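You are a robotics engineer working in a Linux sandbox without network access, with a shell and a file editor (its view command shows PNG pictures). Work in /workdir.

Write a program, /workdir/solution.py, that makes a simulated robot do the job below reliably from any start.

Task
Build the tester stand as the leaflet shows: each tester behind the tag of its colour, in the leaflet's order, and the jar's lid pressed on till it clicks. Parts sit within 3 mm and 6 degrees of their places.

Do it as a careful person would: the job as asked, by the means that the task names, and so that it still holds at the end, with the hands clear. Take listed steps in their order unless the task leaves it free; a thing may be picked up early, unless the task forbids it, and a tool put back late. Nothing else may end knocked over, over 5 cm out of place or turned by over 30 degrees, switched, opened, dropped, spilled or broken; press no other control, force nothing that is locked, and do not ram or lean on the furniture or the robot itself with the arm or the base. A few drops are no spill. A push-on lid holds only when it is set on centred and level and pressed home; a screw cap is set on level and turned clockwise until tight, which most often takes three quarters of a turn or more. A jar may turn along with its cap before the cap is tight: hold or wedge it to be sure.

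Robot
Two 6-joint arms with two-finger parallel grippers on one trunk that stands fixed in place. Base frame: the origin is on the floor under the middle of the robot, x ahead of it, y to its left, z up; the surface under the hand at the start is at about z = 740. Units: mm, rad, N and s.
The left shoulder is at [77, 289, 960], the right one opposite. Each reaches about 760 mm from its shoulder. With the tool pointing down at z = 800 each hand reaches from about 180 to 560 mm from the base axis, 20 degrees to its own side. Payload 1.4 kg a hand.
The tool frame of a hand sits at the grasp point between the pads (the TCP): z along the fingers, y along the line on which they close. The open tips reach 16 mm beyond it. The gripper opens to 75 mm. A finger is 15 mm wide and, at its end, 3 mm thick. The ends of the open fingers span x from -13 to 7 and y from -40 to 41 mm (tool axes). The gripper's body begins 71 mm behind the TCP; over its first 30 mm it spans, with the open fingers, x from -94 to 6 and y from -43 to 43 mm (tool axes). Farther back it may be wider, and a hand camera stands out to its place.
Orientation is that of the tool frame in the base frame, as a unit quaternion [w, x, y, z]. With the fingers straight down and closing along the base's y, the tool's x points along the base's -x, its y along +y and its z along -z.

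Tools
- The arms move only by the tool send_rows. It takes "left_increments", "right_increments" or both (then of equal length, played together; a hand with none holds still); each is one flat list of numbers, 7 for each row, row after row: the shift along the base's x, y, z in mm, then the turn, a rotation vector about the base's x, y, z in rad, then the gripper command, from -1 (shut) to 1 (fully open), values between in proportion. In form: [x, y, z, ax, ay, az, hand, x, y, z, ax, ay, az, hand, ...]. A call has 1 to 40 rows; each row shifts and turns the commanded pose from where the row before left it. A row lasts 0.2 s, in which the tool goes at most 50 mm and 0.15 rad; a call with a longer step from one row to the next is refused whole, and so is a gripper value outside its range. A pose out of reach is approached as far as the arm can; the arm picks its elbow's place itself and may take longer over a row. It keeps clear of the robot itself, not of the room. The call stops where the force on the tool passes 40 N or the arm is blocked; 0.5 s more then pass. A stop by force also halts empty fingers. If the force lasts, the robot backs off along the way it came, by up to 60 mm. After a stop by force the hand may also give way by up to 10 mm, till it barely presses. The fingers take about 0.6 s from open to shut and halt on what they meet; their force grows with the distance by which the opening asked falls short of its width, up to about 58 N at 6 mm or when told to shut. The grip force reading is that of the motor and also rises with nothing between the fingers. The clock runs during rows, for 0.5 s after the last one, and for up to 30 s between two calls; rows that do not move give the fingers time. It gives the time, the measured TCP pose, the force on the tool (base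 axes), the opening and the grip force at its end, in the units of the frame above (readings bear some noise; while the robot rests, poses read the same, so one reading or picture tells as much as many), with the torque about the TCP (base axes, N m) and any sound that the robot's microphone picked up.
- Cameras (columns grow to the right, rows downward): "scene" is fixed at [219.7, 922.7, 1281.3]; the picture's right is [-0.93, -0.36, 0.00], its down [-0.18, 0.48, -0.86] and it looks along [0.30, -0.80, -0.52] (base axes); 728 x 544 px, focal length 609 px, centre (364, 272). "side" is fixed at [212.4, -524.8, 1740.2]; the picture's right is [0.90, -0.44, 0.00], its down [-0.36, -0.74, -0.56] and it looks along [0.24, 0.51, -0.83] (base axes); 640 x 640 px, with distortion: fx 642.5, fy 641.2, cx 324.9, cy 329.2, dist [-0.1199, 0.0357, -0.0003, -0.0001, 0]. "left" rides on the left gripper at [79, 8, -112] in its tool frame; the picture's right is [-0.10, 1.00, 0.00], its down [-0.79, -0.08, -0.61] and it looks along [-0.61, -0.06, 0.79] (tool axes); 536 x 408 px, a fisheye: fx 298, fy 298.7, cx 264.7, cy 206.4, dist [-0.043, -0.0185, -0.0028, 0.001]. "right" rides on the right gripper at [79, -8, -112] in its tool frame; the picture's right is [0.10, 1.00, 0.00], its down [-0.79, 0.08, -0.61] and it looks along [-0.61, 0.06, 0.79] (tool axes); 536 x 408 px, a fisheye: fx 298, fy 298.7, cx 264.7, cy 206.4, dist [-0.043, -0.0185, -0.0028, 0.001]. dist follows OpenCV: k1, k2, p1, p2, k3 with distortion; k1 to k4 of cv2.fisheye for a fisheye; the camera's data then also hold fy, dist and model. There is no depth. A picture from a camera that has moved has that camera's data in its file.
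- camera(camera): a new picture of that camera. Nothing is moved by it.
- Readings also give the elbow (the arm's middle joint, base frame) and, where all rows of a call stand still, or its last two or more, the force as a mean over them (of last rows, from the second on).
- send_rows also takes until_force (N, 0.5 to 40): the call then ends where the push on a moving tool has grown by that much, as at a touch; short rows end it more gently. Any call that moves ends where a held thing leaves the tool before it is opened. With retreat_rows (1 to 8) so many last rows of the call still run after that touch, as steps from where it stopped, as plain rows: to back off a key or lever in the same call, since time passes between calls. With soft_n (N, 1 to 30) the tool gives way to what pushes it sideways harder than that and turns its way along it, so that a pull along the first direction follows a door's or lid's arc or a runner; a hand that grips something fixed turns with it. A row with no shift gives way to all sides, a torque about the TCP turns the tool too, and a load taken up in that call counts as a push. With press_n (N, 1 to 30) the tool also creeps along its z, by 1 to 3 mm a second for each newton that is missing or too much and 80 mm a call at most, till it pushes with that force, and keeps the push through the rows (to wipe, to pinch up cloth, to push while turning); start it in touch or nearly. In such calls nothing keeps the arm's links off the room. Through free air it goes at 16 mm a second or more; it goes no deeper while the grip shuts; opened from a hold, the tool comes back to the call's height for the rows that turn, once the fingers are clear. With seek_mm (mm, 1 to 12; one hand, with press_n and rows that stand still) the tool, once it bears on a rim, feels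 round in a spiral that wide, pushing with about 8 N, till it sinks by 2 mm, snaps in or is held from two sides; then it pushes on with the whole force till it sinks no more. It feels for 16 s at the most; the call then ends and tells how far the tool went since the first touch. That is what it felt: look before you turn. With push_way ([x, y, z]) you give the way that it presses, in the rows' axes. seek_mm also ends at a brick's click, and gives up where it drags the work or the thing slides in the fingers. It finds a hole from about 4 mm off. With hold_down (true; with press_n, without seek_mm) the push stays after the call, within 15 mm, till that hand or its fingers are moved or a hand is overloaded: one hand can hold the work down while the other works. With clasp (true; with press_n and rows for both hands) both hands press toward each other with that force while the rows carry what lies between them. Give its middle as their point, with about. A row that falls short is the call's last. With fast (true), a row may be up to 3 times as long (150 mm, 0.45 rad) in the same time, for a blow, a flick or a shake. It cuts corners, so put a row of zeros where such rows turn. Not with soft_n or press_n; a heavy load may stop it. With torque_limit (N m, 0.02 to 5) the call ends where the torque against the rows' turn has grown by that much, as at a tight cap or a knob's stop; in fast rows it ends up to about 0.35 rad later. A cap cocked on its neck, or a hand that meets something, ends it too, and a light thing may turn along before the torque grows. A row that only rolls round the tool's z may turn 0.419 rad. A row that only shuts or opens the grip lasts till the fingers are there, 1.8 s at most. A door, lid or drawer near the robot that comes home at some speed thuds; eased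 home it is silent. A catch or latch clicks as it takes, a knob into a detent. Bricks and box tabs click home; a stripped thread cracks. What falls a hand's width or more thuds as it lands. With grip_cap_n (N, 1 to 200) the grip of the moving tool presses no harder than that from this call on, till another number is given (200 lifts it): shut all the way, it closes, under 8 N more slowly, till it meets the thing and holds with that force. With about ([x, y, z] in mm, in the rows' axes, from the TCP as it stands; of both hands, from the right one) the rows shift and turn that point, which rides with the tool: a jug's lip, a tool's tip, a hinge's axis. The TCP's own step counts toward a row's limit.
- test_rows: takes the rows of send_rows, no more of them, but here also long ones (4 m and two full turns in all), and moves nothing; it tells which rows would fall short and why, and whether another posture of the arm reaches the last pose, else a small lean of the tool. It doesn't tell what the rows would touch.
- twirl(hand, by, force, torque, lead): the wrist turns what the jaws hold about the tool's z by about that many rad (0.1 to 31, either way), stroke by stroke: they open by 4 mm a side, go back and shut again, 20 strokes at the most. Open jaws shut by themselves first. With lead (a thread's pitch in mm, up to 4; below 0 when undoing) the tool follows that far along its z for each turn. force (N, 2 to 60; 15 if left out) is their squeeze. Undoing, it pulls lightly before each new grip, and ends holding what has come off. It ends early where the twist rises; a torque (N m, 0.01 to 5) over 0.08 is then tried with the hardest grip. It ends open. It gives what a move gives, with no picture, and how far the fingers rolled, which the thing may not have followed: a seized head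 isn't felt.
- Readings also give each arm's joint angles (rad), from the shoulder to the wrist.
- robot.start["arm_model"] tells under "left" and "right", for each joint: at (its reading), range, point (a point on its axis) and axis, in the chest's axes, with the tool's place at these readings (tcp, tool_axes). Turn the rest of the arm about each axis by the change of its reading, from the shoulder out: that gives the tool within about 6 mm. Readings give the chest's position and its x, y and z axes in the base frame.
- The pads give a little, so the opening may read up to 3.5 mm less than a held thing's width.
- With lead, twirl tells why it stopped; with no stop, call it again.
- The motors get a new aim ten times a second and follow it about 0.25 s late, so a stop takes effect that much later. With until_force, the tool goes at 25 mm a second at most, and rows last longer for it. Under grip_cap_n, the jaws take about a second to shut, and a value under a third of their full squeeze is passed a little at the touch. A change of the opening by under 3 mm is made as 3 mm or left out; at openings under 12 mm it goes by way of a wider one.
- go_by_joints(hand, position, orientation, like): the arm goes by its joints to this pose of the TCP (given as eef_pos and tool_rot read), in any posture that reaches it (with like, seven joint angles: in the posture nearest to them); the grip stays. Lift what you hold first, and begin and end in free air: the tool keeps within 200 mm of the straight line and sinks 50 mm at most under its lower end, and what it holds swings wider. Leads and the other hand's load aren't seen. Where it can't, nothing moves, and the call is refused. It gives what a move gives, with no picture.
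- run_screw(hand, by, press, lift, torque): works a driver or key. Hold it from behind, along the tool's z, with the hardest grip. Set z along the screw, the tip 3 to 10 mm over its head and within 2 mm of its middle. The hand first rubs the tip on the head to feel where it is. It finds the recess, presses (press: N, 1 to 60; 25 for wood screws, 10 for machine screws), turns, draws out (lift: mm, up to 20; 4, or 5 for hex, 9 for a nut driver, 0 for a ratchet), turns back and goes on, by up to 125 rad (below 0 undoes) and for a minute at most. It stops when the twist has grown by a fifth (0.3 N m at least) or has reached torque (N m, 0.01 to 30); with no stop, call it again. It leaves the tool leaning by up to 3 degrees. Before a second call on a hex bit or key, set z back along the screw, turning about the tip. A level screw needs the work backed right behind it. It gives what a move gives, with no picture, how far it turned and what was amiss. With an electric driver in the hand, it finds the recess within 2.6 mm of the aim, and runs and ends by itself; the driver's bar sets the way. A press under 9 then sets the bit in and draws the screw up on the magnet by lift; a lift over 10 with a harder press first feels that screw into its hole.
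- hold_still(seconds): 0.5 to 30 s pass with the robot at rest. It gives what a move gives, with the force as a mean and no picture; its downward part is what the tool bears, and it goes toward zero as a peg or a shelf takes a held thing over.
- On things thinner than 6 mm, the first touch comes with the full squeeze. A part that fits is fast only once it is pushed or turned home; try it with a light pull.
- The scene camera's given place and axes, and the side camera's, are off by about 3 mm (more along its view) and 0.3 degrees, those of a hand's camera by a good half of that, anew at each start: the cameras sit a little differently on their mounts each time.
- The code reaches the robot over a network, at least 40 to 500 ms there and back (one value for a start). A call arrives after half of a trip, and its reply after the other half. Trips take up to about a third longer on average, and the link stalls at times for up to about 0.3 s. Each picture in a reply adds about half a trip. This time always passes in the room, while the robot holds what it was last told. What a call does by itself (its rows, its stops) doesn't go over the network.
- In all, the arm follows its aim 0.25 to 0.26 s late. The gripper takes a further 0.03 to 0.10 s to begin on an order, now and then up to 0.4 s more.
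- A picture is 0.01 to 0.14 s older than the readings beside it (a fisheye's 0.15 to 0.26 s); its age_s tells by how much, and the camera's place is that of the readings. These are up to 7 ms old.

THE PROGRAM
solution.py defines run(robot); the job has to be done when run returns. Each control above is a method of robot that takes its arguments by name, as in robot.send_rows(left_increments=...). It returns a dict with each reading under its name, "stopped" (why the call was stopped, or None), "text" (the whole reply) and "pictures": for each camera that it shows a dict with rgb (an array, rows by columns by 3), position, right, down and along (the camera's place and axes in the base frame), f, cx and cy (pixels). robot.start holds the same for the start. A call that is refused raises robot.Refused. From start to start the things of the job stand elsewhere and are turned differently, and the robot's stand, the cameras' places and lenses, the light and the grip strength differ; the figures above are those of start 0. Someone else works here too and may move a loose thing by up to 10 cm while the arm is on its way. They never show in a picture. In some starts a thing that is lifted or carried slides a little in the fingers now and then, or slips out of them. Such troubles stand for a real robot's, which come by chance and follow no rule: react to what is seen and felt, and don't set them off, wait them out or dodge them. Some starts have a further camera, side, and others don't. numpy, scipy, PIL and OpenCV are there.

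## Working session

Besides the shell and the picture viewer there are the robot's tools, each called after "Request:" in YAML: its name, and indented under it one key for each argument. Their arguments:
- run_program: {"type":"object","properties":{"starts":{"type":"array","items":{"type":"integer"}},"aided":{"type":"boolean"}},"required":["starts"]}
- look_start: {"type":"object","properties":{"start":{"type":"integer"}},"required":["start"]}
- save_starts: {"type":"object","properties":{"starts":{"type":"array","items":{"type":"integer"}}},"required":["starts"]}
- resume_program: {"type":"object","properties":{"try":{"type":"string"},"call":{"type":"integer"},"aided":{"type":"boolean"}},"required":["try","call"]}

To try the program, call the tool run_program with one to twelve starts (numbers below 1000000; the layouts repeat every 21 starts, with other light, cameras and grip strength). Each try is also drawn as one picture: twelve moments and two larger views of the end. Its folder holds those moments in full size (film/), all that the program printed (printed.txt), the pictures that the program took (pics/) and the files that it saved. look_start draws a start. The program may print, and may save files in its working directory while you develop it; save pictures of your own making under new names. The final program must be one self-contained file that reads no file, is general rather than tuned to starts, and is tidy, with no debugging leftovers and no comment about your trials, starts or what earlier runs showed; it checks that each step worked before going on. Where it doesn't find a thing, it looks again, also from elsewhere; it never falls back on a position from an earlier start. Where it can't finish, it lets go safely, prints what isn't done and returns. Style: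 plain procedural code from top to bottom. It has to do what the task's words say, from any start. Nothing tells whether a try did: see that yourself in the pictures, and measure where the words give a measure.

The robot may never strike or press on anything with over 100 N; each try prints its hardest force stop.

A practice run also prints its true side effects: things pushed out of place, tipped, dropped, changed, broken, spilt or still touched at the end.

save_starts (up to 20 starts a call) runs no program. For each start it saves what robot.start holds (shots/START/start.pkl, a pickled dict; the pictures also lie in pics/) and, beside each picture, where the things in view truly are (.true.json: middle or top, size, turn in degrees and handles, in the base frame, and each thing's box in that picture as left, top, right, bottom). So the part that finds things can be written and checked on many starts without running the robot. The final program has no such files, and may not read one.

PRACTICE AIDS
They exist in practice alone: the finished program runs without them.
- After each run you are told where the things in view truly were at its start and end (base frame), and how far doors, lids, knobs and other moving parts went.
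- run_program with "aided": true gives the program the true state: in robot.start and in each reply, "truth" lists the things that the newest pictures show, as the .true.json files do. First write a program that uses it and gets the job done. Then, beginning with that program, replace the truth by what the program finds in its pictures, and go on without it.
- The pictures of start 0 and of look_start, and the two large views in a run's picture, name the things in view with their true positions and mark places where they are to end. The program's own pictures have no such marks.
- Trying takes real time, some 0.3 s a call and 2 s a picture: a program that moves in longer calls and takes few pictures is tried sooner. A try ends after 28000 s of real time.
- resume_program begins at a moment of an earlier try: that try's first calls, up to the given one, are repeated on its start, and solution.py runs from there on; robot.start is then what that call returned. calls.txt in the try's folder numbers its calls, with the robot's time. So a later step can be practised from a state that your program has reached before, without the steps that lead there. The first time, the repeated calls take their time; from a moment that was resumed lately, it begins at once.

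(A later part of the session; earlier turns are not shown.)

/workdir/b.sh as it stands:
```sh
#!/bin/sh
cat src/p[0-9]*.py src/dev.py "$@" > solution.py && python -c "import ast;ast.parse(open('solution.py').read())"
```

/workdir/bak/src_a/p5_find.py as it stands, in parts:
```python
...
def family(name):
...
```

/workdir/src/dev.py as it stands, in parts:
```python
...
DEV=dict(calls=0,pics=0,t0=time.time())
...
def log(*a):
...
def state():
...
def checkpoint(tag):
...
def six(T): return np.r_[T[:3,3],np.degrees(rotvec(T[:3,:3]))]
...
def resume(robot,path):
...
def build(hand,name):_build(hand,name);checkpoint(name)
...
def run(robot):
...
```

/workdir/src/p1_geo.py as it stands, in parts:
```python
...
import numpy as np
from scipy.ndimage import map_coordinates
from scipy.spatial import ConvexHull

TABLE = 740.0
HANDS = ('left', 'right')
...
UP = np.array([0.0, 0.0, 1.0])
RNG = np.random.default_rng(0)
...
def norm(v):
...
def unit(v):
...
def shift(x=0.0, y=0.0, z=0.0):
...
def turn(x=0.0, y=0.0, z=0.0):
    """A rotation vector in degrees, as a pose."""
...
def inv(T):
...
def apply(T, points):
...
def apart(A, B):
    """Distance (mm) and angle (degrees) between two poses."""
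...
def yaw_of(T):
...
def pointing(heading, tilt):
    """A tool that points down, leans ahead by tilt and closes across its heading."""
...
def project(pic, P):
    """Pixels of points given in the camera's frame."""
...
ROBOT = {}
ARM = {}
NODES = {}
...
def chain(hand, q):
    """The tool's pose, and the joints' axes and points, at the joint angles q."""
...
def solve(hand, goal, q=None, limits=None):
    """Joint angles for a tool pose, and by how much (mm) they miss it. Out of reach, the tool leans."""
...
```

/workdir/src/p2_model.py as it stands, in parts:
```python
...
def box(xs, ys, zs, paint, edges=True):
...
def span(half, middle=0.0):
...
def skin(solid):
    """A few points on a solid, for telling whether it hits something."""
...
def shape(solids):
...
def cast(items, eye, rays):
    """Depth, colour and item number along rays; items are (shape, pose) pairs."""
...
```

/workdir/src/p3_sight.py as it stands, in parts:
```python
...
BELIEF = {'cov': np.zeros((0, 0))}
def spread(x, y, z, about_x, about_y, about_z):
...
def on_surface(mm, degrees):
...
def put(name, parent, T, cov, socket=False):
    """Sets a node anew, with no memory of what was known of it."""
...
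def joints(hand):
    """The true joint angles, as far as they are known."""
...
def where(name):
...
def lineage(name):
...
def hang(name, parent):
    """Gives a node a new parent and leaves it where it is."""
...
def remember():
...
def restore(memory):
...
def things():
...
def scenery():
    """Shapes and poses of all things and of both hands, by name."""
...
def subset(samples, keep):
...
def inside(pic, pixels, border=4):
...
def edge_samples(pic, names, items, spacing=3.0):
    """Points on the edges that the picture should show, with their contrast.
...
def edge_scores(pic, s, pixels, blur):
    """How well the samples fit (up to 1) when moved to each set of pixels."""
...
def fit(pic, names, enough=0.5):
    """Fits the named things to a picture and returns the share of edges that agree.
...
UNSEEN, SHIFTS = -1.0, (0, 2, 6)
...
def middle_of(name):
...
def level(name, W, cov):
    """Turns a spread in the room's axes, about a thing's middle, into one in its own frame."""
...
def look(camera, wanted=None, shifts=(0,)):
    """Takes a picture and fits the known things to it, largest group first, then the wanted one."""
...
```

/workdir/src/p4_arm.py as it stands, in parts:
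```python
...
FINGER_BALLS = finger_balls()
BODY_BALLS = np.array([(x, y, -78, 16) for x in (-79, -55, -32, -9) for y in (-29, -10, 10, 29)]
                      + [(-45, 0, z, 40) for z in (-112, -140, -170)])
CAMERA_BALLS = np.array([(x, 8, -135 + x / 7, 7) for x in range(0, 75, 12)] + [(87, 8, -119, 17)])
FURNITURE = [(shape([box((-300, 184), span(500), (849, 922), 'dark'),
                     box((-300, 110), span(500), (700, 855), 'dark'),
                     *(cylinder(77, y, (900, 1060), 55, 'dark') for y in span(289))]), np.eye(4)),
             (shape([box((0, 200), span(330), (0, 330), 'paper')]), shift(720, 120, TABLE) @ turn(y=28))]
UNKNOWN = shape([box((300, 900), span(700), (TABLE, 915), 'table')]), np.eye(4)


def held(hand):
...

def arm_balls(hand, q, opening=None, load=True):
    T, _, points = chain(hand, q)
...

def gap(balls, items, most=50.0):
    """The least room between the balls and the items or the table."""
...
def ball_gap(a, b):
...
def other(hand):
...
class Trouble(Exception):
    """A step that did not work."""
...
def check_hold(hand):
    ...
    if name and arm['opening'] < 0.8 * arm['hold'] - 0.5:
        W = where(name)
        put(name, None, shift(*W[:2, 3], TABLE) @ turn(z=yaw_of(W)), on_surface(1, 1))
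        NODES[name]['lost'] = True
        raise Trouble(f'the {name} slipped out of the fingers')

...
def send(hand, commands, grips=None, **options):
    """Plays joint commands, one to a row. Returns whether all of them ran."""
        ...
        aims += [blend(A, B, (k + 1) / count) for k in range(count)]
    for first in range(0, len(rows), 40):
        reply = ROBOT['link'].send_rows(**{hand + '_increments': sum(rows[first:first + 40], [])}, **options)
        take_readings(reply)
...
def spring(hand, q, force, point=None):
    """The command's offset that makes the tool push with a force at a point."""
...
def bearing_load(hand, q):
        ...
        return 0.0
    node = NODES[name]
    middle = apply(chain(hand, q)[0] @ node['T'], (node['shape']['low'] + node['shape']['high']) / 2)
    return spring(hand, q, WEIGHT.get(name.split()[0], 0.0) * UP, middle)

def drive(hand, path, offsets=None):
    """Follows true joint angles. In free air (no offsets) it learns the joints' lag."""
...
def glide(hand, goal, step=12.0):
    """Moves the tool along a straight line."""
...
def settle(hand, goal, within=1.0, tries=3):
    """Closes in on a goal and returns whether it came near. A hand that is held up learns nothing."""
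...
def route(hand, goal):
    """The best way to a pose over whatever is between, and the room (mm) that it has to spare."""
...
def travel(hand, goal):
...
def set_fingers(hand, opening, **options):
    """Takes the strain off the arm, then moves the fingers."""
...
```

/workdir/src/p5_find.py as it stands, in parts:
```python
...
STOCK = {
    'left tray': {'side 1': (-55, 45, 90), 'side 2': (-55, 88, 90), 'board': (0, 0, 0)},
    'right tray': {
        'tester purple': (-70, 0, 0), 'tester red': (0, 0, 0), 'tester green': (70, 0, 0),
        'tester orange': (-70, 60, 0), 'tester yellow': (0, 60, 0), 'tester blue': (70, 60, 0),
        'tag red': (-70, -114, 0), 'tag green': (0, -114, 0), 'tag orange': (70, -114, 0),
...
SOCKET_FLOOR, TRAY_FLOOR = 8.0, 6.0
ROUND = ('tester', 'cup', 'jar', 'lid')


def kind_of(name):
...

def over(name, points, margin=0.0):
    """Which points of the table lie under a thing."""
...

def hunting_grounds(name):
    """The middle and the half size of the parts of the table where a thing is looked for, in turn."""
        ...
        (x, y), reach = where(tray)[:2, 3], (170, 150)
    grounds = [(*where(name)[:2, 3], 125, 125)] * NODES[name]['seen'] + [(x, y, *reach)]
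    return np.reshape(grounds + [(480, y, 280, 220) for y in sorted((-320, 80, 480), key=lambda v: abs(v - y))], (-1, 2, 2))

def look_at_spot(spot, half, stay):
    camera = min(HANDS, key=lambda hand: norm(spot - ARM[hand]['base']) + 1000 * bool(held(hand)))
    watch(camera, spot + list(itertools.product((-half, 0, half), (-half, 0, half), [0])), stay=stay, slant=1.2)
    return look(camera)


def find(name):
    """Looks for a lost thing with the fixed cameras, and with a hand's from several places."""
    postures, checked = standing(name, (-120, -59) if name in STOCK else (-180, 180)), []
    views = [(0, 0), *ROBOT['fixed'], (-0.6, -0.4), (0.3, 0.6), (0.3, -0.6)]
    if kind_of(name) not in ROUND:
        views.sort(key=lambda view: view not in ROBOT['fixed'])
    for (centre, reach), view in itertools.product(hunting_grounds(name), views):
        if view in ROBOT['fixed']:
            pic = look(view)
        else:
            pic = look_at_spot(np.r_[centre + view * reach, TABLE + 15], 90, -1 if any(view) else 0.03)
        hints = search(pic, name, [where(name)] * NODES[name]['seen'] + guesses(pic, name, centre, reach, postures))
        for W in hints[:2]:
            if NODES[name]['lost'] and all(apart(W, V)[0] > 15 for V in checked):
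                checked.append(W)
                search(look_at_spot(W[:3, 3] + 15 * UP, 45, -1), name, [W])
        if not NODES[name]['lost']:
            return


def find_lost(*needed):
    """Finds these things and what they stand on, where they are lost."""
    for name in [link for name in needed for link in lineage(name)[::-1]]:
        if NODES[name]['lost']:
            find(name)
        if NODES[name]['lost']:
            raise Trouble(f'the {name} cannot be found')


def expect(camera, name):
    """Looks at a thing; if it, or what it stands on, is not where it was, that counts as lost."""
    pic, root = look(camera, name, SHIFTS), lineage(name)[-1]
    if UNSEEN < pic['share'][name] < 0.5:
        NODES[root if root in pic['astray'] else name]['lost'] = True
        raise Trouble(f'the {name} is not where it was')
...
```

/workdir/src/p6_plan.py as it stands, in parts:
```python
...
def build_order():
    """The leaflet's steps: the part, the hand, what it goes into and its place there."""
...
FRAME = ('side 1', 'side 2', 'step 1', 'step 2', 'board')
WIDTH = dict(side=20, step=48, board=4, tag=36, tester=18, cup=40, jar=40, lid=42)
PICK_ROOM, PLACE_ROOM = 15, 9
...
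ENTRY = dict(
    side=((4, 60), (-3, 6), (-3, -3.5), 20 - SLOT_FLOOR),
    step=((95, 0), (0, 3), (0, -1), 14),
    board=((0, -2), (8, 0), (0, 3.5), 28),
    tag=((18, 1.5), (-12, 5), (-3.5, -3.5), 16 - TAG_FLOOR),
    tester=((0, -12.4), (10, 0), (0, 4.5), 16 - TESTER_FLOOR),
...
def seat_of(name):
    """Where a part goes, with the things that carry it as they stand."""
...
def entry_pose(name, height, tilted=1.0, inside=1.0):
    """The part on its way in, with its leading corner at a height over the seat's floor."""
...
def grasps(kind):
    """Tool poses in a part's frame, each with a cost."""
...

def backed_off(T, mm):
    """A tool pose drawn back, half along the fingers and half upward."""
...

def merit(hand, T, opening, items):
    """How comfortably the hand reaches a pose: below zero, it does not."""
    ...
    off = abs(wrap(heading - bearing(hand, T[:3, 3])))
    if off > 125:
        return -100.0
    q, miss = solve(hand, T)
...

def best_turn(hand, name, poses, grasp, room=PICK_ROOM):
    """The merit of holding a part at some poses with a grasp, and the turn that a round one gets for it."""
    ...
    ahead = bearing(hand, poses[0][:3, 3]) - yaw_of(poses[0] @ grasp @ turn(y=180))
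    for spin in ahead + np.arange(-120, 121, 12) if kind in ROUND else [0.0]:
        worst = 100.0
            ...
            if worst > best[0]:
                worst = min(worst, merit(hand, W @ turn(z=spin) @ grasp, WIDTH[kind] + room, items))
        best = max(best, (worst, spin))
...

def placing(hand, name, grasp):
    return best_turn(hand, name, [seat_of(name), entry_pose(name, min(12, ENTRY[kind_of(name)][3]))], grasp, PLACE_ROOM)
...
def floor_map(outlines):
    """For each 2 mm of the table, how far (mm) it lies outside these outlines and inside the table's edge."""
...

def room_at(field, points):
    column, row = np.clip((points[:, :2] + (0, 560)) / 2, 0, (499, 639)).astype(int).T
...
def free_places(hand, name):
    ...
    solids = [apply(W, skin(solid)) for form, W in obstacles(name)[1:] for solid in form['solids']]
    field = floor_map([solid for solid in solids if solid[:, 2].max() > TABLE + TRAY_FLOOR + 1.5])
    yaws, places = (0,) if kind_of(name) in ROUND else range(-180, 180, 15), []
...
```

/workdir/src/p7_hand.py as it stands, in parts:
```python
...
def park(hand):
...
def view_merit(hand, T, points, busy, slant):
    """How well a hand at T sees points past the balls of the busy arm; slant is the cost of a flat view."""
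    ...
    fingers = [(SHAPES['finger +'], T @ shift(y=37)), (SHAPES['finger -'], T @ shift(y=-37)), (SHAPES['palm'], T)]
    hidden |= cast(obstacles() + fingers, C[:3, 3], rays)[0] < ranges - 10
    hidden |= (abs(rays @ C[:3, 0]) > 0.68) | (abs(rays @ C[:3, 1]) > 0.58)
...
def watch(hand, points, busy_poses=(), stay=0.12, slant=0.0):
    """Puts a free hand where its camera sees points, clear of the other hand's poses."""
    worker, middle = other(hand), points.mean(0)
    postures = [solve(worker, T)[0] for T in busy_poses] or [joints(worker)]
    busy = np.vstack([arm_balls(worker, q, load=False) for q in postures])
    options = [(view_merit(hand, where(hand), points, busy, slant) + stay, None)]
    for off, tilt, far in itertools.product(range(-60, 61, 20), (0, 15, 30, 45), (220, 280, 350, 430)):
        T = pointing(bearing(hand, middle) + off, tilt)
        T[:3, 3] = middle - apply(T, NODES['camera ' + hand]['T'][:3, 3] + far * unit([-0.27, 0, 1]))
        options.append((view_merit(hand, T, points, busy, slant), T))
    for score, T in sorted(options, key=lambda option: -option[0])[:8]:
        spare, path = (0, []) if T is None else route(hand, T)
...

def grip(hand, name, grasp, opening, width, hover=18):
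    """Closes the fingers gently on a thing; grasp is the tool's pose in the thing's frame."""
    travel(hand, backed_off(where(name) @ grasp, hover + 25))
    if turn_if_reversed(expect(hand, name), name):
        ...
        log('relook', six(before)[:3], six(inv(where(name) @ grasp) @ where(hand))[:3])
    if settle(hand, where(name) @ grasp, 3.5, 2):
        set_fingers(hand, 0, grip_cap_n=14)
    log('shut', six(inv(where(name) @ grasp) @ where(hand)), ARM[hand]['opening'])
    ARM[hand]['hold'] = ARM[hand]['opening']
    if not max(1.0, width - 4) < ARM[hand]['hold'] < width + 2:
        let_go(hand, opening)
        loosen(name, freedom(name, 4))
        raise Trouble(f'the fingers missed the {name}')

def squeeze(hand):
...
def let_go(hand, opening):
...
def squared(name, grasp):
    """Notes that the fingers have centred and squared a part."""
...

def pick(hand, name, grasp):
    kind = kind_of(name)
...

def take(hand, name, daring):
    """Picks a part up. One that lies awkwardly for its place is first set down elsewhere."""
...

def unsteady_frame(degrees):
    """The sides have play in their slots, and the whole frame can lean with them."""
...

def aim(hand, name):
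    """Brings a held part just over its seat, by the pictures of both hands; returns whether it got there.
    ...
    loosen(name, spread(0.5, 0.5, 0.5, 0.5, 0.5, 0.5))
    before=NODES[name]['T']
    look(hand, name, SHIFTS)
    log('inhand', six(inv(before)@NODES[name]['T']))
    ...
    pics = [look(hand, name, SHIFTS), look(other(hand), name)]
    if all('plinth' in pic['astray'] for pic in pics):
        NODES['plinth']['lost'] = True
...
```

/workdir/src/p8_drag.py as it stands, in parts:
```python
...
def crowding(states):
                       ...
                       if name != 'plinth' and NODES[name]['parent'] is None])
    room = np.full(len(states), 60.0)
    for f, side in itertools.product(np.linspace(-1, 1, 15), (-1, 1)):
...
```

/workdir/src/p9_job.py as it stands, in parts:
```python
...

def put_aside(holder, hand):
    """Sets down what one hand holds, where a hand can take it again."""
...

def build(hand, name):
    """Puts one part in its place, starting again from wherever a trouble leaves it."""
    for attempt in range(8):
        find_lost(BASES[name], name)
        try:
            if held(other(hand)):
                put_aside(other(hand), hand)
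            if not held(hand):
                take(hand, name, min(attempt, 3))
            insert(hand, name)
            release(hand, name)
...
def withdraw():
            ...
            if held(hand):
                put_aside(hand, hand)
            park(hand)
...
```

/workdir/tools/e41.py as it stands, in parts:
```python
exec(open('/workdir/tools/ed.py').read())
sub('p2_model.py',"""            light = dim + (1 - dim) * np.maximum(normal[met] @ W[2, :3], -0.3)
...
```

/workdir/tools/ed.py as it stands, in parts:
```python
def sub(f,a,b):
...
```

```bash
cd /workdir && cat > tools/e42.py <<'E'
exec(open('/workdir/tools/ed.py').read())
# ---- p4: clearance
sub('p4_arm.py',"""UNKNOWN = shape([box((300, 900), span(700), (TABLE, 915), 'table')]), np.eye(4)
""","""WHOLE_TABLE = shape([box((300, 900), span(700), (TABLE, 915), 'table')]), np.eye(4)
SURROUNDINGS = shape([box(span(140), span(140), (-300, 0), 'table')])
""")
cut('p4_arm.py',"def arm_balls(","def gap(",'''def hand_balls(hand, T, opening, load=None):
    finger, mirror = FINGER_BALLS + [0, opening / 2, 0, 0], np.array([1, -1, 1, 1])
    balls = [finger, finger * mirror, BODY_BALLS, CAMERA_BALLS * (1 if hand == 'left' else mirror)]
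    if load:
        balls.append(np.insert(apply(NODES[load]['T'], NODES[load]['shape']['skin']), 3, 1.0, axis=1))
    balls = np.vstack(balls)
    return np.c_[apply(T, balls[:, :3]), balls[:, 3]]


def arm_balls(hand, q, opening=None, load=True):
    T, _, points = chain(hand, q)
    links = np.vstack([np.linspace(points[1], points[2], 6)[4], np.linspace(points[2], points[3], 7), points[4]])
    return np.vstack([hand_balls(hand, T, opening or ARM[hand]['opening'], load and held(hand)),
                      np.insert(links, 3, 46.0, axis=1)])


def outline(name):
    return apply(where(name), NODES[name]['shape']['skin'])


def on_table(*but):
    """The things that stand on the table or on each other, and the leaflet."""
    return FURNITURE[1:] + [(NODES[name]['shape'], where(name)) for name in things()
                            if name not in but and lineage(name)[-1] not in HANDS]


def unknown():
    """The spaces in which lost things may be."""
    return [WHOLE_TABLE if name in ('plinth', *STOCK) else
            (SURROUNDINGS, shift(*where(name)[:2, 3], outline(name)[:, 2].max()))
            for name, node in NODES.items() if node['lost'] and (node['seen'] or name in ('plinth', *STOCK))]


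def obstacles(*but):
    return FURNITURE[:1] + on_table(*but) + unknown()


''')
cut('p4_arm.py',"        W = where(name)\n        put(name, None, shift(*W","        raise Trouble(f'the {name} slipped","""        hang(name, None)
        NODES[name]['lost'] = True
""")
sub('p4_arm.py',"""    node = NODES[name]
    middle = apply(chain(hand, q)[0] @ node['T'], (node['shape']['low'] + node['shape']['high']) / 2)
""","""    middle = apply(chain(hand, q)[0] @ NODES[name]['T'], middle_of(name))
""")
# ---- p5: finding
sub('p5_find.py',"ROUND = ('tester', 'cup', 'jar', 'lid')\n","ROUND, PLATES = ('tester', 'cup', 'jar', 'lid'), ('side', 'board', 'tag')\n")
cut('p5_find.py',"def over(name","def hunting_grounds",'''def map_cells(points):
    """The columns and rows of points on a map of the table with 2 mm to a cell."""
    return np.clip((points[..., :2] + (0, 560)) / 2, 0, (499, 639)).astype(np.int32)


def map_values(field, points):
    cells = map_cells(points)
    return field[cells[..., 1], cells[..., 0]]


def relief(name):
    """A map of the height of all that stands on the table, but for one thing."""
    heights = np.full((640, 500), TABLE, np.float32)
    solids = [apply(W, skin(solid)) for form, W in on_table(name) for solid in form['solids']]
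    for points in sorted(solids, key=lambda points: points[:, 2].max()):
        cv2.fillConvexPoly(heights, cv2.convexHull(map_cells(points)), points[:, 2].max())
    return heights


def resting(name, posture, spots, heights):
    """Shifts that bring a thing in some posture to rest on the heights at these spots."""
    points = apply(posture, NODES[name]['shape']['skin'])
    return np.c_[spots, (map_values(heights, spots[:, None] + points[:, :2]) - points[:, 2]).max(1)]


def over(name, points, margin=0.0):
    """Which points of the table lie under a thing."""
    local, form = apply(inv(where(name)), np.c_[points, np.full(len(points), TABLE)]), NODES[name]['shape']
    return ((local > form['low'] - margin) & (local < form['high'] + margin))[:, :2].all(1)


def may_have_fallen(name):
    return NODES[name]['seen'] and name not in ('plinth', *STOCK)


def floor_under(points, name):
    """What a thing would be on at these points: a tray, the plinth, the table (None), or 'taken'."""
    floors, fallen = np.full(len(points), None), may_have_fallen(name)
    for thing in [thing for thing in things() if name not in lineage(thing) and lineage(thing)[-1] not in HANDS]:
        if thing in STOCK or (thing == 'plinth' and fallen):
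            floors[over(thing, points) & (floors != 'taken')] = 'taken' if name in ('plinth', *STOCK) else thing
        elif not fallen or kind_of(thing) == kind_of(name) or 'plinth' not in lineage(thing):
            floors[over(thing, points, 0 if fallen else 10)] = 'taken'
    return floors


def alone(name, floor):
    """The scenery with nothing but a thing on its floor."""
    return {key: (NODES[key]['shape'], where(key)) for key in family(name) + [floor] * bool(floor)}


def breadth(name):
    """Turns the x axis into the one that a part topples about, and y into the way in which it falls."""
    return turn(z=0 if kind_of(name) in ('board', 'tag') else 90)


def postures(name):
    """The ways in which a thing may rest, about its middle. Those that look alike stay as they were."""
    kind, leans = kind_of(name), [0]
    if may_have_fallen(name) and kind not in ('step', 'lid'):
        leans += [90] if kind in ROUND else [20, 45, 70, 90, -20, -45, -70, -90]
    yaws = np.arange(-180, 180, 5 if NODES[name]['shape']['high'][0] > 100 else 10)
    if name in STOCK or kind in ('board', 'tag'):
        yaws = np.arange(-120, -59, 5) if name in STOCK else yaw_of(where(name)) + yaws[abs(yaws) < 90]
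    return [turn(z=yaw) @ breadth(name) @ turn(x=lean) @ inv(breadth(name)) @ shift(z=-middle_of(name)[2])
            for lean in leans for yaw in (yaws if lean or kind not in ROUND else [0])]


def guesses(pic, name, centre, reach, heights):
    """Likely poses of a thing within a box, best first, by a coarse match of its edges."""
    form, C = NODES[name]['shape'], where(pic['node'])
    step = np.clip(norm(form['high'] - form['low']) / 28, 3.5, 9)
    grid = np.stack(np.meshgrid(*(np.arange(c - r, c + r + 1, step) for c, r in zip(centre, reach))), -1).reshape(-1, 2)
    floors, rays = floor_under(grid, name), np.c_[grid, map_values(heights, grid) + 15] - C[:3, 3]
    shown = inside(pic, project(pic, rays @ C[:3, :3]), -30) & (unit(rays) @ C[:3, 2] > 0.4) & (floors != 'taken')
    if kind_of(name) in ROUND:
        shown &= cast(scenery().values(), C[:3, 3], unit(rays))[0] > norm(rays) - 20
    tiles = (grid - grid[0]) // (0.4 * np.median(norm(rays))) @ [1, 100] + 0.5 * floors.astype(bool)
    memory, found, ways = remember(), [], postures(name)
    for tile, posture in itertools.product(np.unique(tiles[shown]), ways):
        mine = shown & (tiles == tile)
        spots = resting(name, posture, grid[mine], heights)
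        middle = spots[norm(spots - spots.mean(0)).argmin()]
        NODES[name].update(parent=None, T=pose(middle) @ posture, lost=False)
        s = edge_samples(dict(pic, wide=True), family(name), alone(name, floors[mine][0]), 4.0)
        if len(s['item']) >= 8:
            s = subset(s, np.argsort(-s['sure'] * RNG.random(len(s['sure'])))[:90])
            points = (apply(inv(C), s['point']) + ((spots - middle) @ C[:3, :3])[:, None]).astype(np.float32)
            pixels = project(pic, points)
            blur = float(np.clip(round(0.7 * step * pic['f'] / norm(middle - C[:3, 3])), 1.5, 7))
            score = edge_scores(pic, s, pixels, blur) * inside(pic, pixels).mean(1)
            found += [(score[k], pose(spots[k]) @ posture) for k in np.argsort(-score)[:12] if score[k] > 0.25]
    restore(memory)
    best = []
    for _, W in sorted(found, key=lambda guess: -guess[0]):
        if len(best) < 6 + len(ways) / 40 and all(max(np.divide(apart(W, V), (3 * step, 20))) > 1 for V in best):
            best.append(W)
    return best


def try_guess(pic, name, W, cov=None):
    """Fits a thing from a guess, and leaves the filter as it was.

    The outcome tells how well it fits, how sure the find is, the pose with its spread, and the filter's state.
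    """
    memory, outcome = remember(), dict(share=0.0, sure=0.0)
    doubt = spread(6, 6, 6, 8, 8, 6) if may_have_fallen(name) else on_surface(6, 4)
    for _ in range(2 if cov is None else 1):
        restore(memory)
        floor = floor_under(apply(W, [middle_of(name)])[:, :2], name)[0]
        if floor == 'taken':
            return outcome
        put(name, floor, inv(where(floor)) @ W, level(name, W, doubt) if cov is None else cov + np.eye(6) * 1e-4)
        NODES[name].update(lost=False, seen=True)
        share, W = fit(pic, family(name), 0.3), where(name)
        if share < 0.3:
            break
    shown = len(edge_samples(pic, family(name), scenery())['item'])
    whole = len(edge_samples(dict(pic, wide=True), family(name), alone(name, floor))['item'])
    states = NODES[name]['states']
    outcome.update(share=share, sure=share * min(1, shown / max(0.65 * whole, 50)),
                   pose=W, cov=BELIEF['cov'][states, states], state=remember())
    restore(memory)
    log('   guess', name, apply(W, middle_of(name)).round(), np.degrees(np.arccos(W[2, 2])).round(), yaw_of(W).round(), round(share, 2), shown, whole)
    return outcome


def turn_if_reversed(pic, name):
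    """A step or the plinth looks nearly the same when turned round; this keeps the better way."""
    if kind_of(name) not in ('plinth', 'step'):
        return False
    ahead, reverse = (try_guess(pic, name, where(name) @ turn(z=yaw)) for yaw in (0, 180))
    if reverse['sure'] > max(ahead['sure'], 0.6):
        restore(reverse['state'])
    return reverse['sure'] > max(ahead['sure'], 0.6)


def accept(pic, name, outcomes):
    best = max(outcomes, key=lambda outcome: outcome['sure'], default=dict(sure=0))
    if best['sure'] > 0.78:
        restore(best['state'])
        turn_if_reversed(pic, name)


''')
cut('p5_find.py',"def look_at_spot","def find_lost",'''def look_at_spot(spot, half, stay):
    camera = min(HANDS, key=lambda hand: norm(spot - ARM[hand]['base']) + 1000 * bool(held(hand)))
    watch(camera, spot + list(itertools.product((-half, 0, half), (-half, 0, half), [0])), stay=stay, slant=1.2)
    return look(camera)


def search(pic, name, centre, reach, checked):
    """Searches a picture for a lost thing. A doubtful find, or one that may have fallen, needs a second look."""
    heights, outcomes = cv2.erode(relief(name), np.ones((5, 5))), []
    for W in guesses(pic, name, centre, reach, heights):
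        outcomes.append(try_guess(pic, name, W))
        if outcomes[-1]['sure'] > 0.88 and not may_have_fallen(name):
            break
    if not may_have_fallen(name):
        accept(pic, name, outcomes)
    hints = sorted((outcome for outcome in outcomes if outcome['share'] > 0.64), key=lambda hint: -hint['share'])
    spots = [apply(hint['pose'], middle_of(name)) for hint in hints]
    for spot in spots[:2]:
        if NODES[name]['lost'] and sum(norm(spot - earlier) < 15 for earlier in checked) < 2:
            checked.append(spot)
            pic = look_at_spot(spot, 45, -1)
            accept(pic, name, [try_guess(pic, name, hint['pose'], hint['cov']) for hint in hints])


def find(name):
    """Looks for a lost thing with the fixed cameras, and with a hand's from several places."""
    for hand in HANDS:
        room = gap(arm_balls(hand, joints(hand)), unknown())
        if room < 15:
            glide(hand, shift(z=25 - room) @ where(hand))
    views, checked = [(0, 0), *ROBOT['fixed'], (-0.6, -0.4), (0.3, 0.6), (0.3, -0.6)], []
    if kind_of(name) not in ROUND and not may_have_fallen(name):
        views.sort(key=lambda view: view not in ROBOT['fixed'])
    for (centre, reach), view in itertools.product(hunting_grounds(name), views):
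        if view in ROBOT['fixed']:
            pic = look(view)
        else:
            pic = look_at_spot(np.r_[centre + view * reach, TABLE + 15], 90, -1 if any(view) else 0.03)
        search(pic, name, centre, reach, checked)
        if not NODES[name]['lost']:
            return


''')
# ---- p6: grasps
cut('p6_plan.py',"def backed_off","def merit",'''# Where a part that lies flat is pinched: across and up in its face, the way
# across which the fingers close (0 is up) and the width. HALF is half its thickness.
PINCHES = dict(
    side=[(50, 100, 90, 20), (50, 125, 90, 20), (-52, 21, 0, 42), (-35, 28, 0, 56)],
    board=[(x, 30, 0, 60) for x in (-60, 0, 60)],
    tag=[(0, 21, 90, 36), (0, 9, 90, 36), (-8, 15, 0, 30), (8, 15, 0, 30)],
    tester=[(0, 61, 90, 18), (0, 30, 90, 25)], cup=[(0, 32, 90, 38)], jar=[(0, 20, 90, 40)])
HALF = dict(side=4, board=2, tag=1.4, tester=12.4, cup=19, jar=20)
# Where a plate is held by its faces: across and up, and how the fingers are turned from pointing to its foot.
EDGES = dict(
    side=[(-46, 20, -90), (-46, 14, -135), (-20, 14, 180), (20, 14, 180), (46, 14, 135), (46, 30, 90), (46, 60, 90)],
    board=[(side * u, v, side * angle) for side in (-1, 1)
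           for u, v, angle in ((98, 35, 90), (96, 48, 45), (96, 20, 135), (50, 12, 180), (0, 12, 180), (70, 48, 0))],
    tag=[(side * u, v, side * angle) for side in (-1, 1)
         for u, v, angle in ((0, -5, 180), (8, -3, 135), (20, -3, 135), (22, 6, 90), (22, 24, 90), (8, 35, 0))])


def floor_grasps(name):
    """Grasps, with their widths, on a part that lies flat. The tips end just over the floor."""
    kind, found = kind_of(name), []
    tilts = (-45, -35, 35, 45) if kind in ROUND else (-20, 0, 20, 35, 45)
    for (u, v, way, width), face, flip, tilt in itertools.product(PINCHES.get(kind, []), (90, -90), (0, 180), tilts):
        back = 15.5 + (6 * abs(np.sin(np.radians(tilt))) + 2.5 - HALF[kind]) / np.cos(np.radians(tilt))
        T = breadth(name) @ shift(u, 0, v) @ turn(x=face) @ pointing(way + flip, tilt) @ shift(z=-max(back, 2))
        found.append((T, width))
    return found


def face_grasps(name):
    return [(breadth(name) @ shift(u, 0, v) @ turn(y=angle) @ pointing(flip, 0), 2 * HALF[kind_of(name)])
            for u, v, angle in EDGES.get(kind_of(name), []) for flip in (0, 180)]


def backed_off(T, mm):
    """A tool pose drawn back, half along the fingers and half upward, but not across them."""
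    return T @ shift(*mm * unit((UP - T[:3, 2]) @ T[:3, :3] * (1, 0, 1)))


''')
sub('p6_plan.py',"    if off > 125:\n","    if off > 125 or T[2, 2] > 0.3:\n")
sub('p6_plan.py','''def best_turn(hand, name, poses, grasp, room=PICK_ROOM):''','''def best_turn(hand, name, poses, grasp, opening):''')
sub('p6_plan.py',"if kind in ROUND else [0.0]:","if kind in ROUND and poses[0][2, 2] > 0.7 else [0.0]:")
sub('p6_plan.py',"grasp, WIDTH[kind] + room, items))","grasp, opening, items))")
cut('p6_plan.py',"def placing(",None,'''def picking(hand, name, W, grasp, width):
    return best_turn(hand, name, [W], grasp, width + PICK_ROOM)


def placing(hand, name, grasp):
    poses = [seat_of(name), entry_pose(name, min(12, ENTRY[kind_of(name)][3]))]
    return best_turn(hand, name, poses, grasp, WIDTH[kind_of(name)] + PLACE_ROOM)


def onward_grasps(hand, name):
    """The grasps that suit a part's place, best first."""
    options = [(placing(hand, name, grasp)[0] - cost, grasp) for grasp, cost in grasps(kind_of(name))]
    return [(grasp, WIDTH[kind_of(name)]) for _, grasp in sorted(options, key=lambda option: -option[0])[:3]]


def choose_grasp(hand, name, daring):
    """A grasp with which a part can be both picked and placed, and its merit; daring shuffles the choice."""
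    options = []
    for grasp, cost in grasps(kind_of(name)):
        at_pick, spin = picking(hand, name, where(name), grasp, WIDTH[kind_of(name)])
        at_place = placing(hand, name, grasp)[0] if at_pick > -30 else -50
        score = min(at_pick, at_place) + 0.2 * max(at_pick, at_place) - cost + daring * RNG.normal()
        options.append((score, turn(z=spin) @ grasp, min(at_pick, at_place)))
    return max(options, key=lambda option: option[0])[1:]


def choose_rescue(name, daring):
    """The hand, grasp and width that are best for just lifting a part from where it lies."""
    kind, options = kind_of(name), []
    holds = [(grasp, WIDTH[kind], cost) for grasp, cost in grasps(kind)]
    if where(name)[2, 2] < 0.9:
        holds += [(grasp, width, 0) for grasp, width in floor_grasps(name) + face_grasps(name)]
    for hand, (grasp, width, cost) in itertools.product(HANDS, holds):
        ease, spin = picking(hand, name, where(name), grasp, width)
        upright = -(where(name) @ grasp)[2, 2]
        options.append((ease - cost + 3 * upright + daring * RNG.normal(), ease, hand, turn(z=spin) @ grasp, width))
    _, ease, *choice = max(options, key=lambda option: option[0])
    log('rescue', round(ease, 1))
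    if ease < -30:
        raise Trouble(f'the {name} lies out of reach')
    return choice


def room_map(name, height):
    """A map of how far (mm) the table is clear, up to its edge, of all that is higher than a height."""
    free = np.zeros((640, 500), np.uint8)
    free[10:-10, 60:358] = relief(name)[10:-10, 60:358] < height + 1.5
    return 2 * (cv2.distanceTransform(free, cv2.DIST_L2, 5) - cv2.distanceTransform(1 - free, cv2.DIST_L2, 5))


def free_places(hand, name):
    """Poses on the table or a tray that are clear of all else, the handiest for a hand first."""
    field, heights = room_map(name, TABLE + TRAY_FLOOR), relief(name)
    yaws, places = (0,) if kind_of(name) in ROUND else range(-180, 180, 15), []
    for angle, r, yaw in itertools.product(range(-75, 76, 5), range(240, 481, 20), yaws):
        W = shift(*ARM[hand]['base'][:2]) @ turn(z=angle) @ shift(x=r) @ turn(z=yaw)
        points = apply(W, NODES[name]['shape']['skin'])
        room = min(map_values(field, points).min(), points[:, 0].min() - 200, 45)
        if room > 12:
            W[2, 3] = map_values(heights, W[:2, 3])
            places.append((room - abs(r - 380) / 10 - norm(W[:2, 3] - where(name)[:2, 3]) / 30, W))
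    return [W for _, W in sorted(places, key=lambda place: -place[0])]


def choose_place(holder, hand, name):
    """Where a held part can be stood so that a hand can take it on to its place."""
    onward, best = onward_grasps(hand, name), (-20.0, None)
    for W in free_places(hand, name)[:40 if kind_of(name) in ROUND else 600]:
        ease = picking(holder, name, W, inv(NODES[name]['T']), ARM[holder]['hold'])[0]
        if ease > best[0]:
            ease = min(ease, max(picking(hand, name, W, *hold)[0] for hold in onward))
            best = max(best, (ease, W), key=lambda option: option[0])
        if best[0] > 4:
            break
    if best[1] is None:
        raise Trouble(f'there is no room to set the {name} down')
    return best[1]


def hands_apart(hand, hold, others):
    """The room (mm) between a hand at a hold on a part and the other hand at the best of its holds."""
    mine = hand_balls(hand, hold[0], hold[1] + PICK_ROOM)
    return max(ball_gap(mine, hand_balls(other(hand), grasp, width + PICK_ROOM)) for grasp, width in others)


def meeting_merit(name, W, holds):
    """How well both hands reach their holds on a part at a pose in the air."""
    items, clouds = obstacles(), []
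    worst = gap(np.insert(apply(W, NODES[name]['shape']['skin']), 3, 1.0, axis=1), items) - 35
    for hand, (grasp, width) in holds.items():
        T, opening = W @ grasp, width + PICK_ROOM
        worst = min(worst, merit(hand, T, opening, items + [(NODES[name]['shape'], W)]))
        if worst < -10:
            return worst
        clouds.append([arm_balls(hand, solve(hand, backed_off(T, mm))[0], opening, False) for mm in (0, 20, 55)])
        worst = min(worst, gap(clouds[-1][0], items) - 30)
    return min(worst, *(2 * ball_gap(a, b) - 8 for a, b in itertools.product(*clouds)))


def choose_meeting(giver, name, choices):
    """The pose in the air at which the other hand can best take a part over, and with which of some holds."""
    taker, given = other(giver), (inv(NODES[name]['T']), ARM[giver]['hold'])
    turns, options = Rotation.random(3000, random_state=RNG).as_matrix(), []
    for hold in choices:
        holds, handy = {giver: given, taker: hold}, 0
        for hand, (grasp, _) in holds.items():
            inward = np.array([1, -1 if hand == 'left' else 1, 1])
            handy += turns @ grasp[:3, 2] @ (inward * (0.4, 0.6, -0.7)) + 0.3 * turns @ grasp[:3, 1] @ (inward * (-0.6, 0, 0) + (0, 0.8, 0))
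        for R in turns[np.argsort(-handy)[:40]]:
            W = pose(RNG.uniform((310, -120, 900), (430, 160, 1060)), R) @ shift(*-hold[0][:3, 3])
            options.append((meeting_merit(name, W, holds), W, hold))
    ease, W, hold = max(options, key=lambda option: option[0], default=(-100, None, None))
    log('meeting', len(choices), round(ease, 1))
    if ease < -6:
        raise Trouble(f'the hands cannot pass the {name} between them')
    return W, hold
''')
sub('p1_geo.py',"from scipy.ndimage import map_coordinates\nfrom scipy.spatial import ConvexHull\n","from scipy.spatial import ConvexHull\nfrom scipy.spatial.transform import Rotation\n")
cut('p8_drag.py',"    field = floor_map(","    room = np.full","    field = room_map('plinth', TABLE)\n")
sub('p8_drag.py',"room_at(field","map_values(field")
# ---- p7
sub('p7_hand.py',"cast(obstacles() + fingers,","cast(on_table() + FURNITURE[:1] + fingers,")
sub('p7_hand.py','''    """Puts a free hand where its camera sees points, clear of the other hand's poses."""
    worker, middle = other(hand), points.mean(0)
''','''    """Puts a free hand where its camera sees points, clear of the other hand's poses.

    Stay is the worth of not moving; below zero, it asks for a view from another side.
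    """
    worker, middle = other(hand), points.mean(0)
    sight = unit(middle - where('camera ' + hand)[:3, 3])
''')
sub('p7_hand.py',"""        options.append((view_merit(hand, T, points, busy, slant), T))
""","""        change = min(0.5, norm(sight - T[:3, :3] @ unit([-0.27, 0, 1])))
        options.append((view_merit(hand, T, points, busy, slant) + change * (stay < 0), T))
""")
cut('p7_hand.py',"def grip(","    travel(hand, backed_off(where(name) @ grasp, hover + 25))",'''def grip(hand, name, grasp, opening, width, hover=18):
    """Closes the fingers gently on a thing; grasp is the tool's pose in the thing's frame."""
''')
sub('p7_hand.py',"""    if settle(hand, where(name) @ grasp, 3.5, 2):
        set_fingers(hand, 0, grip_cap_n=14)
""","""    if settle(hand, where(name) @ grasp, 3.5, 2):
        rows = [joints(hand)] * 4
        if kind_of(name) in PLATES and abs((inv(breadth(name)) @ grasp)[1, 2]) > 0.65 > where(name)[2, 2]:
            drive(hand, rows, [spring(hand, rows[0], -force * UP) for force in (1, 2, 2.5, 2.5)])
            send(hand, [ARM[hand]['aim']] * 2, [-1, -1], grip_cap_n=14)
        else:
            set_fingers(hand, 0, grip_cap_n=14)
""")
sub('p4_arm.py',"""    for first in range(0, len(rows), 40):
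""","""    arm['aim'] = commands[-1]
    for first in range(0, len(rows), 40):
""")
cut('p7_hand.py',"def pick(","def unsteady_frame",'''def pick(hand, name, grasp, width):
    kind = kind_of(name)
    log('PICK', hand, name, grasp[:3, 3], np.degrees(np.arccos(-grasp[2, 2])).round(), width)
    askew = solve(hand, shift(z=10) @ where(name) @ grasp)[1] > 5
    grip(hand, name, grasp, width + PICK_ROOM, width, HOVER[kind])
    hang(name, hand)
    if not askew:
        squeeze(hand)
    glide(hand, shift(z=ENTRY[kind][3] + 14) @ where(hand), 5)
    if askew:
        squeeze(hand)
    squared(name, grasp)


def set_down(holder, hand, name):
    """Stands a held part on the table or a tray, where a hand can take it on."""
    W = choose_place(holder, hand, name)
    log('SET DOWN', holder, six(W))
    ROBOT['spin'] = picking(holder, name, W, inv(NODES[name]['T']), ARM[holder]['hold'])[1]
    travel(holder, tool_for(name, shift(z=35) @ W))
    look(holder, name, SHIFTS)
    glide(holder, tool_for(name, shift(z=5) @ W), 6)
    settle(holder, tool_for(name, shift(z=5) @ W), 2, 2)
    play(holder, name, [(5, W, -1.5 * UP, (0, 0, 0)), (2, W, -1.5 * UP, (0, 0, 0))])
    set_fingers(holder, 0)
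    floor = next((tray for tray in STOCK if W[2, 3] > TABLE and over(tray, W[None, :2, 3])[0]), None)
    W = shift(*where(name)[:2, 3], W[2, 3]) @ turn(z=yaw_of(where(name)))
    put(name, floor, inv(where(floor)) @ W, on_surface(3, 2))
    let_go(holder, ARM[holder]['hold'] + PLACE_ROOM + 2)


def hand_over(giver, name, choices):
    """Passes a part to the other hand, which takes it by one of some holds."""
    taker, given = other(giver), [(inv(NODES[name]['T']), ARM[giver]['hold'])]
    W, (grasp, width) = choose_meeting(giver, name, [hold for hold in choices if hands_apart(taker, hold, given) > 4])
    log('HAND OVER', giver, six(W), six(grasp))
    park(taker)
    travel(giver, W @ inv(NODES[name]['T']))
    look(giver, name, SHIFTS)
    grip(taker, name, grasp, width + PICK_ROOM, width)
    hang(name, taker)
    squeeze(taker)
    let_go(giver, ARM[giver]['hold'] + PICK_ROOM)
    squared(name, grasp)
    look(giver, name, SHIFTS)


def regrip(hand, name):
    """Changes the hold on a part for one that suits its place. A plate can't stand, so it goes from hand to hand."""
    if kind_of(name) not in PLATES:
        set_down(NODES[name]['parent'], hand, name)
        park(other(hand))
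        pick(hand, name, choose_grasp(hand, name, 0)[0], WIDTH[kind_of(name)])
        return
    onward = onward_grasps(hand, name)
    if held(hand):
        given = [(inv(NODES[name]['T']), ARM[hand]['hold'])]
        room = [min(hands_apart(other(hand), hold, holds) for holds in (given, onward)) for hold in face_grasps(name)]
        hand_over(hand, name, [face_grasps(name)[k] for k in np.argsort(room)[-6:] if room[k] > 4])
    hand_over(other(hand), name, onward)


def well_held(hand, name):
    """Whether a hand holds a part about as one of the grasps for its place does, and still reaches that place."""
    grasp = inv(NODES[name]['T'])
    return (held(hand) == name and abs(ARM[hand]['hold'] - WIDTH[kind_of(name)]) < 4 and grasp[2, 2] < -0.3
            and not ROBOT['makeshift'] and placing(hand, name, grasp)[0] > -12)


def take(hand, name, daring):
    """Gets a part into a hand. One that lies awkwardly is lifted in whatever way works, and gripped anew."""
    if NODES[name]['parent'] not in HANDS:
        grasp, ease = choose_grasp(hand, name, daring)
        log('ease', round(ease, 1))
        ROBOT['makeshift'] = ease < -8 and not (NODES[name]['socket'] and kind_of(name) in PLATES)
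        helper, grasp, width = choose_rescue(name, daring) if ROBOT['makeshift'] else (hand, grasp, WIDTH[kind_of(name)])
        if ROBOT['makeshift']:
            park(other(helper))
        pick(helper, name, grasp, width)
    if not well_held(hand, name):
        regrip(hand, name)
        ROBOT['makeshift'] = False


''')
cut('p7_hand.py',"def well_held","def take(",'''def well_held(hand, name):
    """Whether a hand holds a part by a grasp that was meant for its place, and still reaches that place."""
    return held(hand) and not ROBOT['makeshift'] and placing(hand, name, inv(NODES[name]['T']))[0] > -20


''')
cut('p7_hand.py',"    before=NODES[name]['T']\n","    if all('plinth' in pic","""    watch_grip(hand, name)
    if name in FRAME:
        watch_grip(other(hand), name)
    glide(hand, tool_for(name, entry_pose(name, depth + 6) @ shift(y=-0.4 * standoff)), 6)
    pics = [watch_grip(hand, name), look(other(hand), name)]
""")
sub('p7_hand.py',"def aim(hand, name):",'''def watch_grip(camera, name):
    """Looks at a held part. If it has slid far, the way to its place has to be planned anew."""
    before, pic = NODES[name]['T'], look(camera, name, SHIFTS)
    log('inhand', six(inv(before) @ NODES[name]['T']))
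    if apart(before, NODES[name]['T'])[1] > 7:
        raise Trouble(f'the {name} has slid in the fingers')
    return pic


def aim(hand, name):''')
# ---- p9
cut('p9_job.py',"def put_aside","def build","")
cut('p9_job.py',"            if held(other(hand)):","            insert(","            take(hand, name, min(attempt, 3))\n")
sub('p9_job.py',"put_aside(hand, hand)","set_down(hand, hand, held(hand))")
sub('p9_job.py',"range(8)","range(10)")
E
python tools/e42.py && ./b.sh && grep -n "height_of\|floor_map\|room_at\|standing(\|best_turn(" src/*.py
```

```text
src/p6_plan.py:148:def best_turn(hand, name, poses, grasp, opening):
src/p6_plan.py:162:    return best_turn(hand, name, [W], grasp, width + PICK_ROOM)
src/p6_plan.py:167:    return best_turn(hand, name, poses, grasp, WIDTH[kind_of(name)] + PLACE_ROOM)
```

```bash
cd /workdir && cat > tools/e43.py <<'E'
exec(open('/workdir/tools/ed.py').read())
sub('p7_hand.py',"ease < -8 and not (NODES[name]['socket'] and kind_of(name) in PLATES)","ease < (-30 if kind_of(name) in PLATES and where(name)[2, 2] > 0.9 else -8)")
sub('p7_hand.py',"if kind_of(name) in PLATES and abs((inv(breadth(name)) @ grasp)[1, 2]) > 0.65 > where(name)[2, 2]:","if kind_of(name) in PLATES and lineage(name)[-1] not in HANDS and width > 10 and where(name)[2, 2] < 0.5:")
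sub('p5_find.py',"for W in guesses(pic, name, centre, reach, heights):","for W in [where(name)] * NODES[name]['seen'] + guesses(pic, name, centre, reach, heights):")
sub('p5_find.py',"125, 125)]","140, 140)]")
E
python tools/e43.py; cat >> src/dev.py <<'E'
DROP={}
_aim=aim
def aim(hand,name):
    if DROP.get(name):
        k=DROP[name].pop(0);path=route(hand,tool_for(name,entry_pose(name,ENTRY[kind_of(name)][3]+18)))[1][:k]
        drive(hand,path);hang(name,None);NODES[name]['lost']=True;g=ARM[hand]['grip']=min(1,(ARM[hand]['hold']+14)/37.5-1)
        send(hand,[ARM[hand]['aim']]*3,[g,g,g]);checkpoint(name+' dropped');raise Trouble('DROPPED '+name)
    return _aim(hand,name)
def true_pose(name):
    c=[t for t in DEV.get('truth') or [] if all(w in t['name'] or w.isdigit() for w in name.split())];m=apply(where(name),middle_of(name))
    if not c:return None
    t=min(c,key=lambda t:norm(t['centre']-m));return (m-t['centre']).round(1),t['tilt'],t['yaw']
_find=find
def find(name):
    s=NODES[name]['seen'];_find(name)
    if s:log('REFOUND',name,not NODES[name]['lost'],apply(where(name),middle_of(name)).round(),np.degrees(np.arccos(where(name)[2,2])).round(),yaw_of(where(name)).round(),true_pose(name));checkpoint(name+' refound')
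def trial(robot,path,drops,names=None):
    resume(robot,path);DROP.update(drops)
    for name,hand,_,_ in build_order():
        if name in (names or drops):
            try:build(hand,name);print('built',name)
            except Trouble as e:
                log('GAVE UP',e);print('gave up',name,e);NODES[name]['seen']=False
                if held('left') or held('right') or name in FRAME:break
            except Exception:
                import traceback;log('CRASH',traceback.format_exc());print('crash');break
E
cat > mk.sh <<'E'
#!/bin/sh
# mk.sh RUN_startN tag 'drops' ['names'] : dev build that resumes at a checkpoint
echo "def run(robot):trial(robot,'$1/ck_$2.pkl',$3,${4:-None})" > dev/xr.py; ./b.sh dev/xr.py
grep -h "checkpoint $(echo $2 | tr _ ' ') call" runs/$1/log.txt | tail -1
E
chmod +x mk.sh; for s in 17 20 23 24 25 26; do echo $s $(grep -hE "checkpoint (dragged|board) call" runs/029_start$s/log.txt | awk '{print $NF}') $(grep -c "look side" runs/029_start$s/log.txt); done; ./mk.sh 029_start24 board "{'tag red':[3],'tag green':[6],'tester red':[4],'cup':[5]}"
```

```text
17 64 205 0
20 62 212 0
23 112 254 1
24 68 201 1
25 94 241 0
26 87 238 0
[201 743s] == checkpoint board call 201
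```

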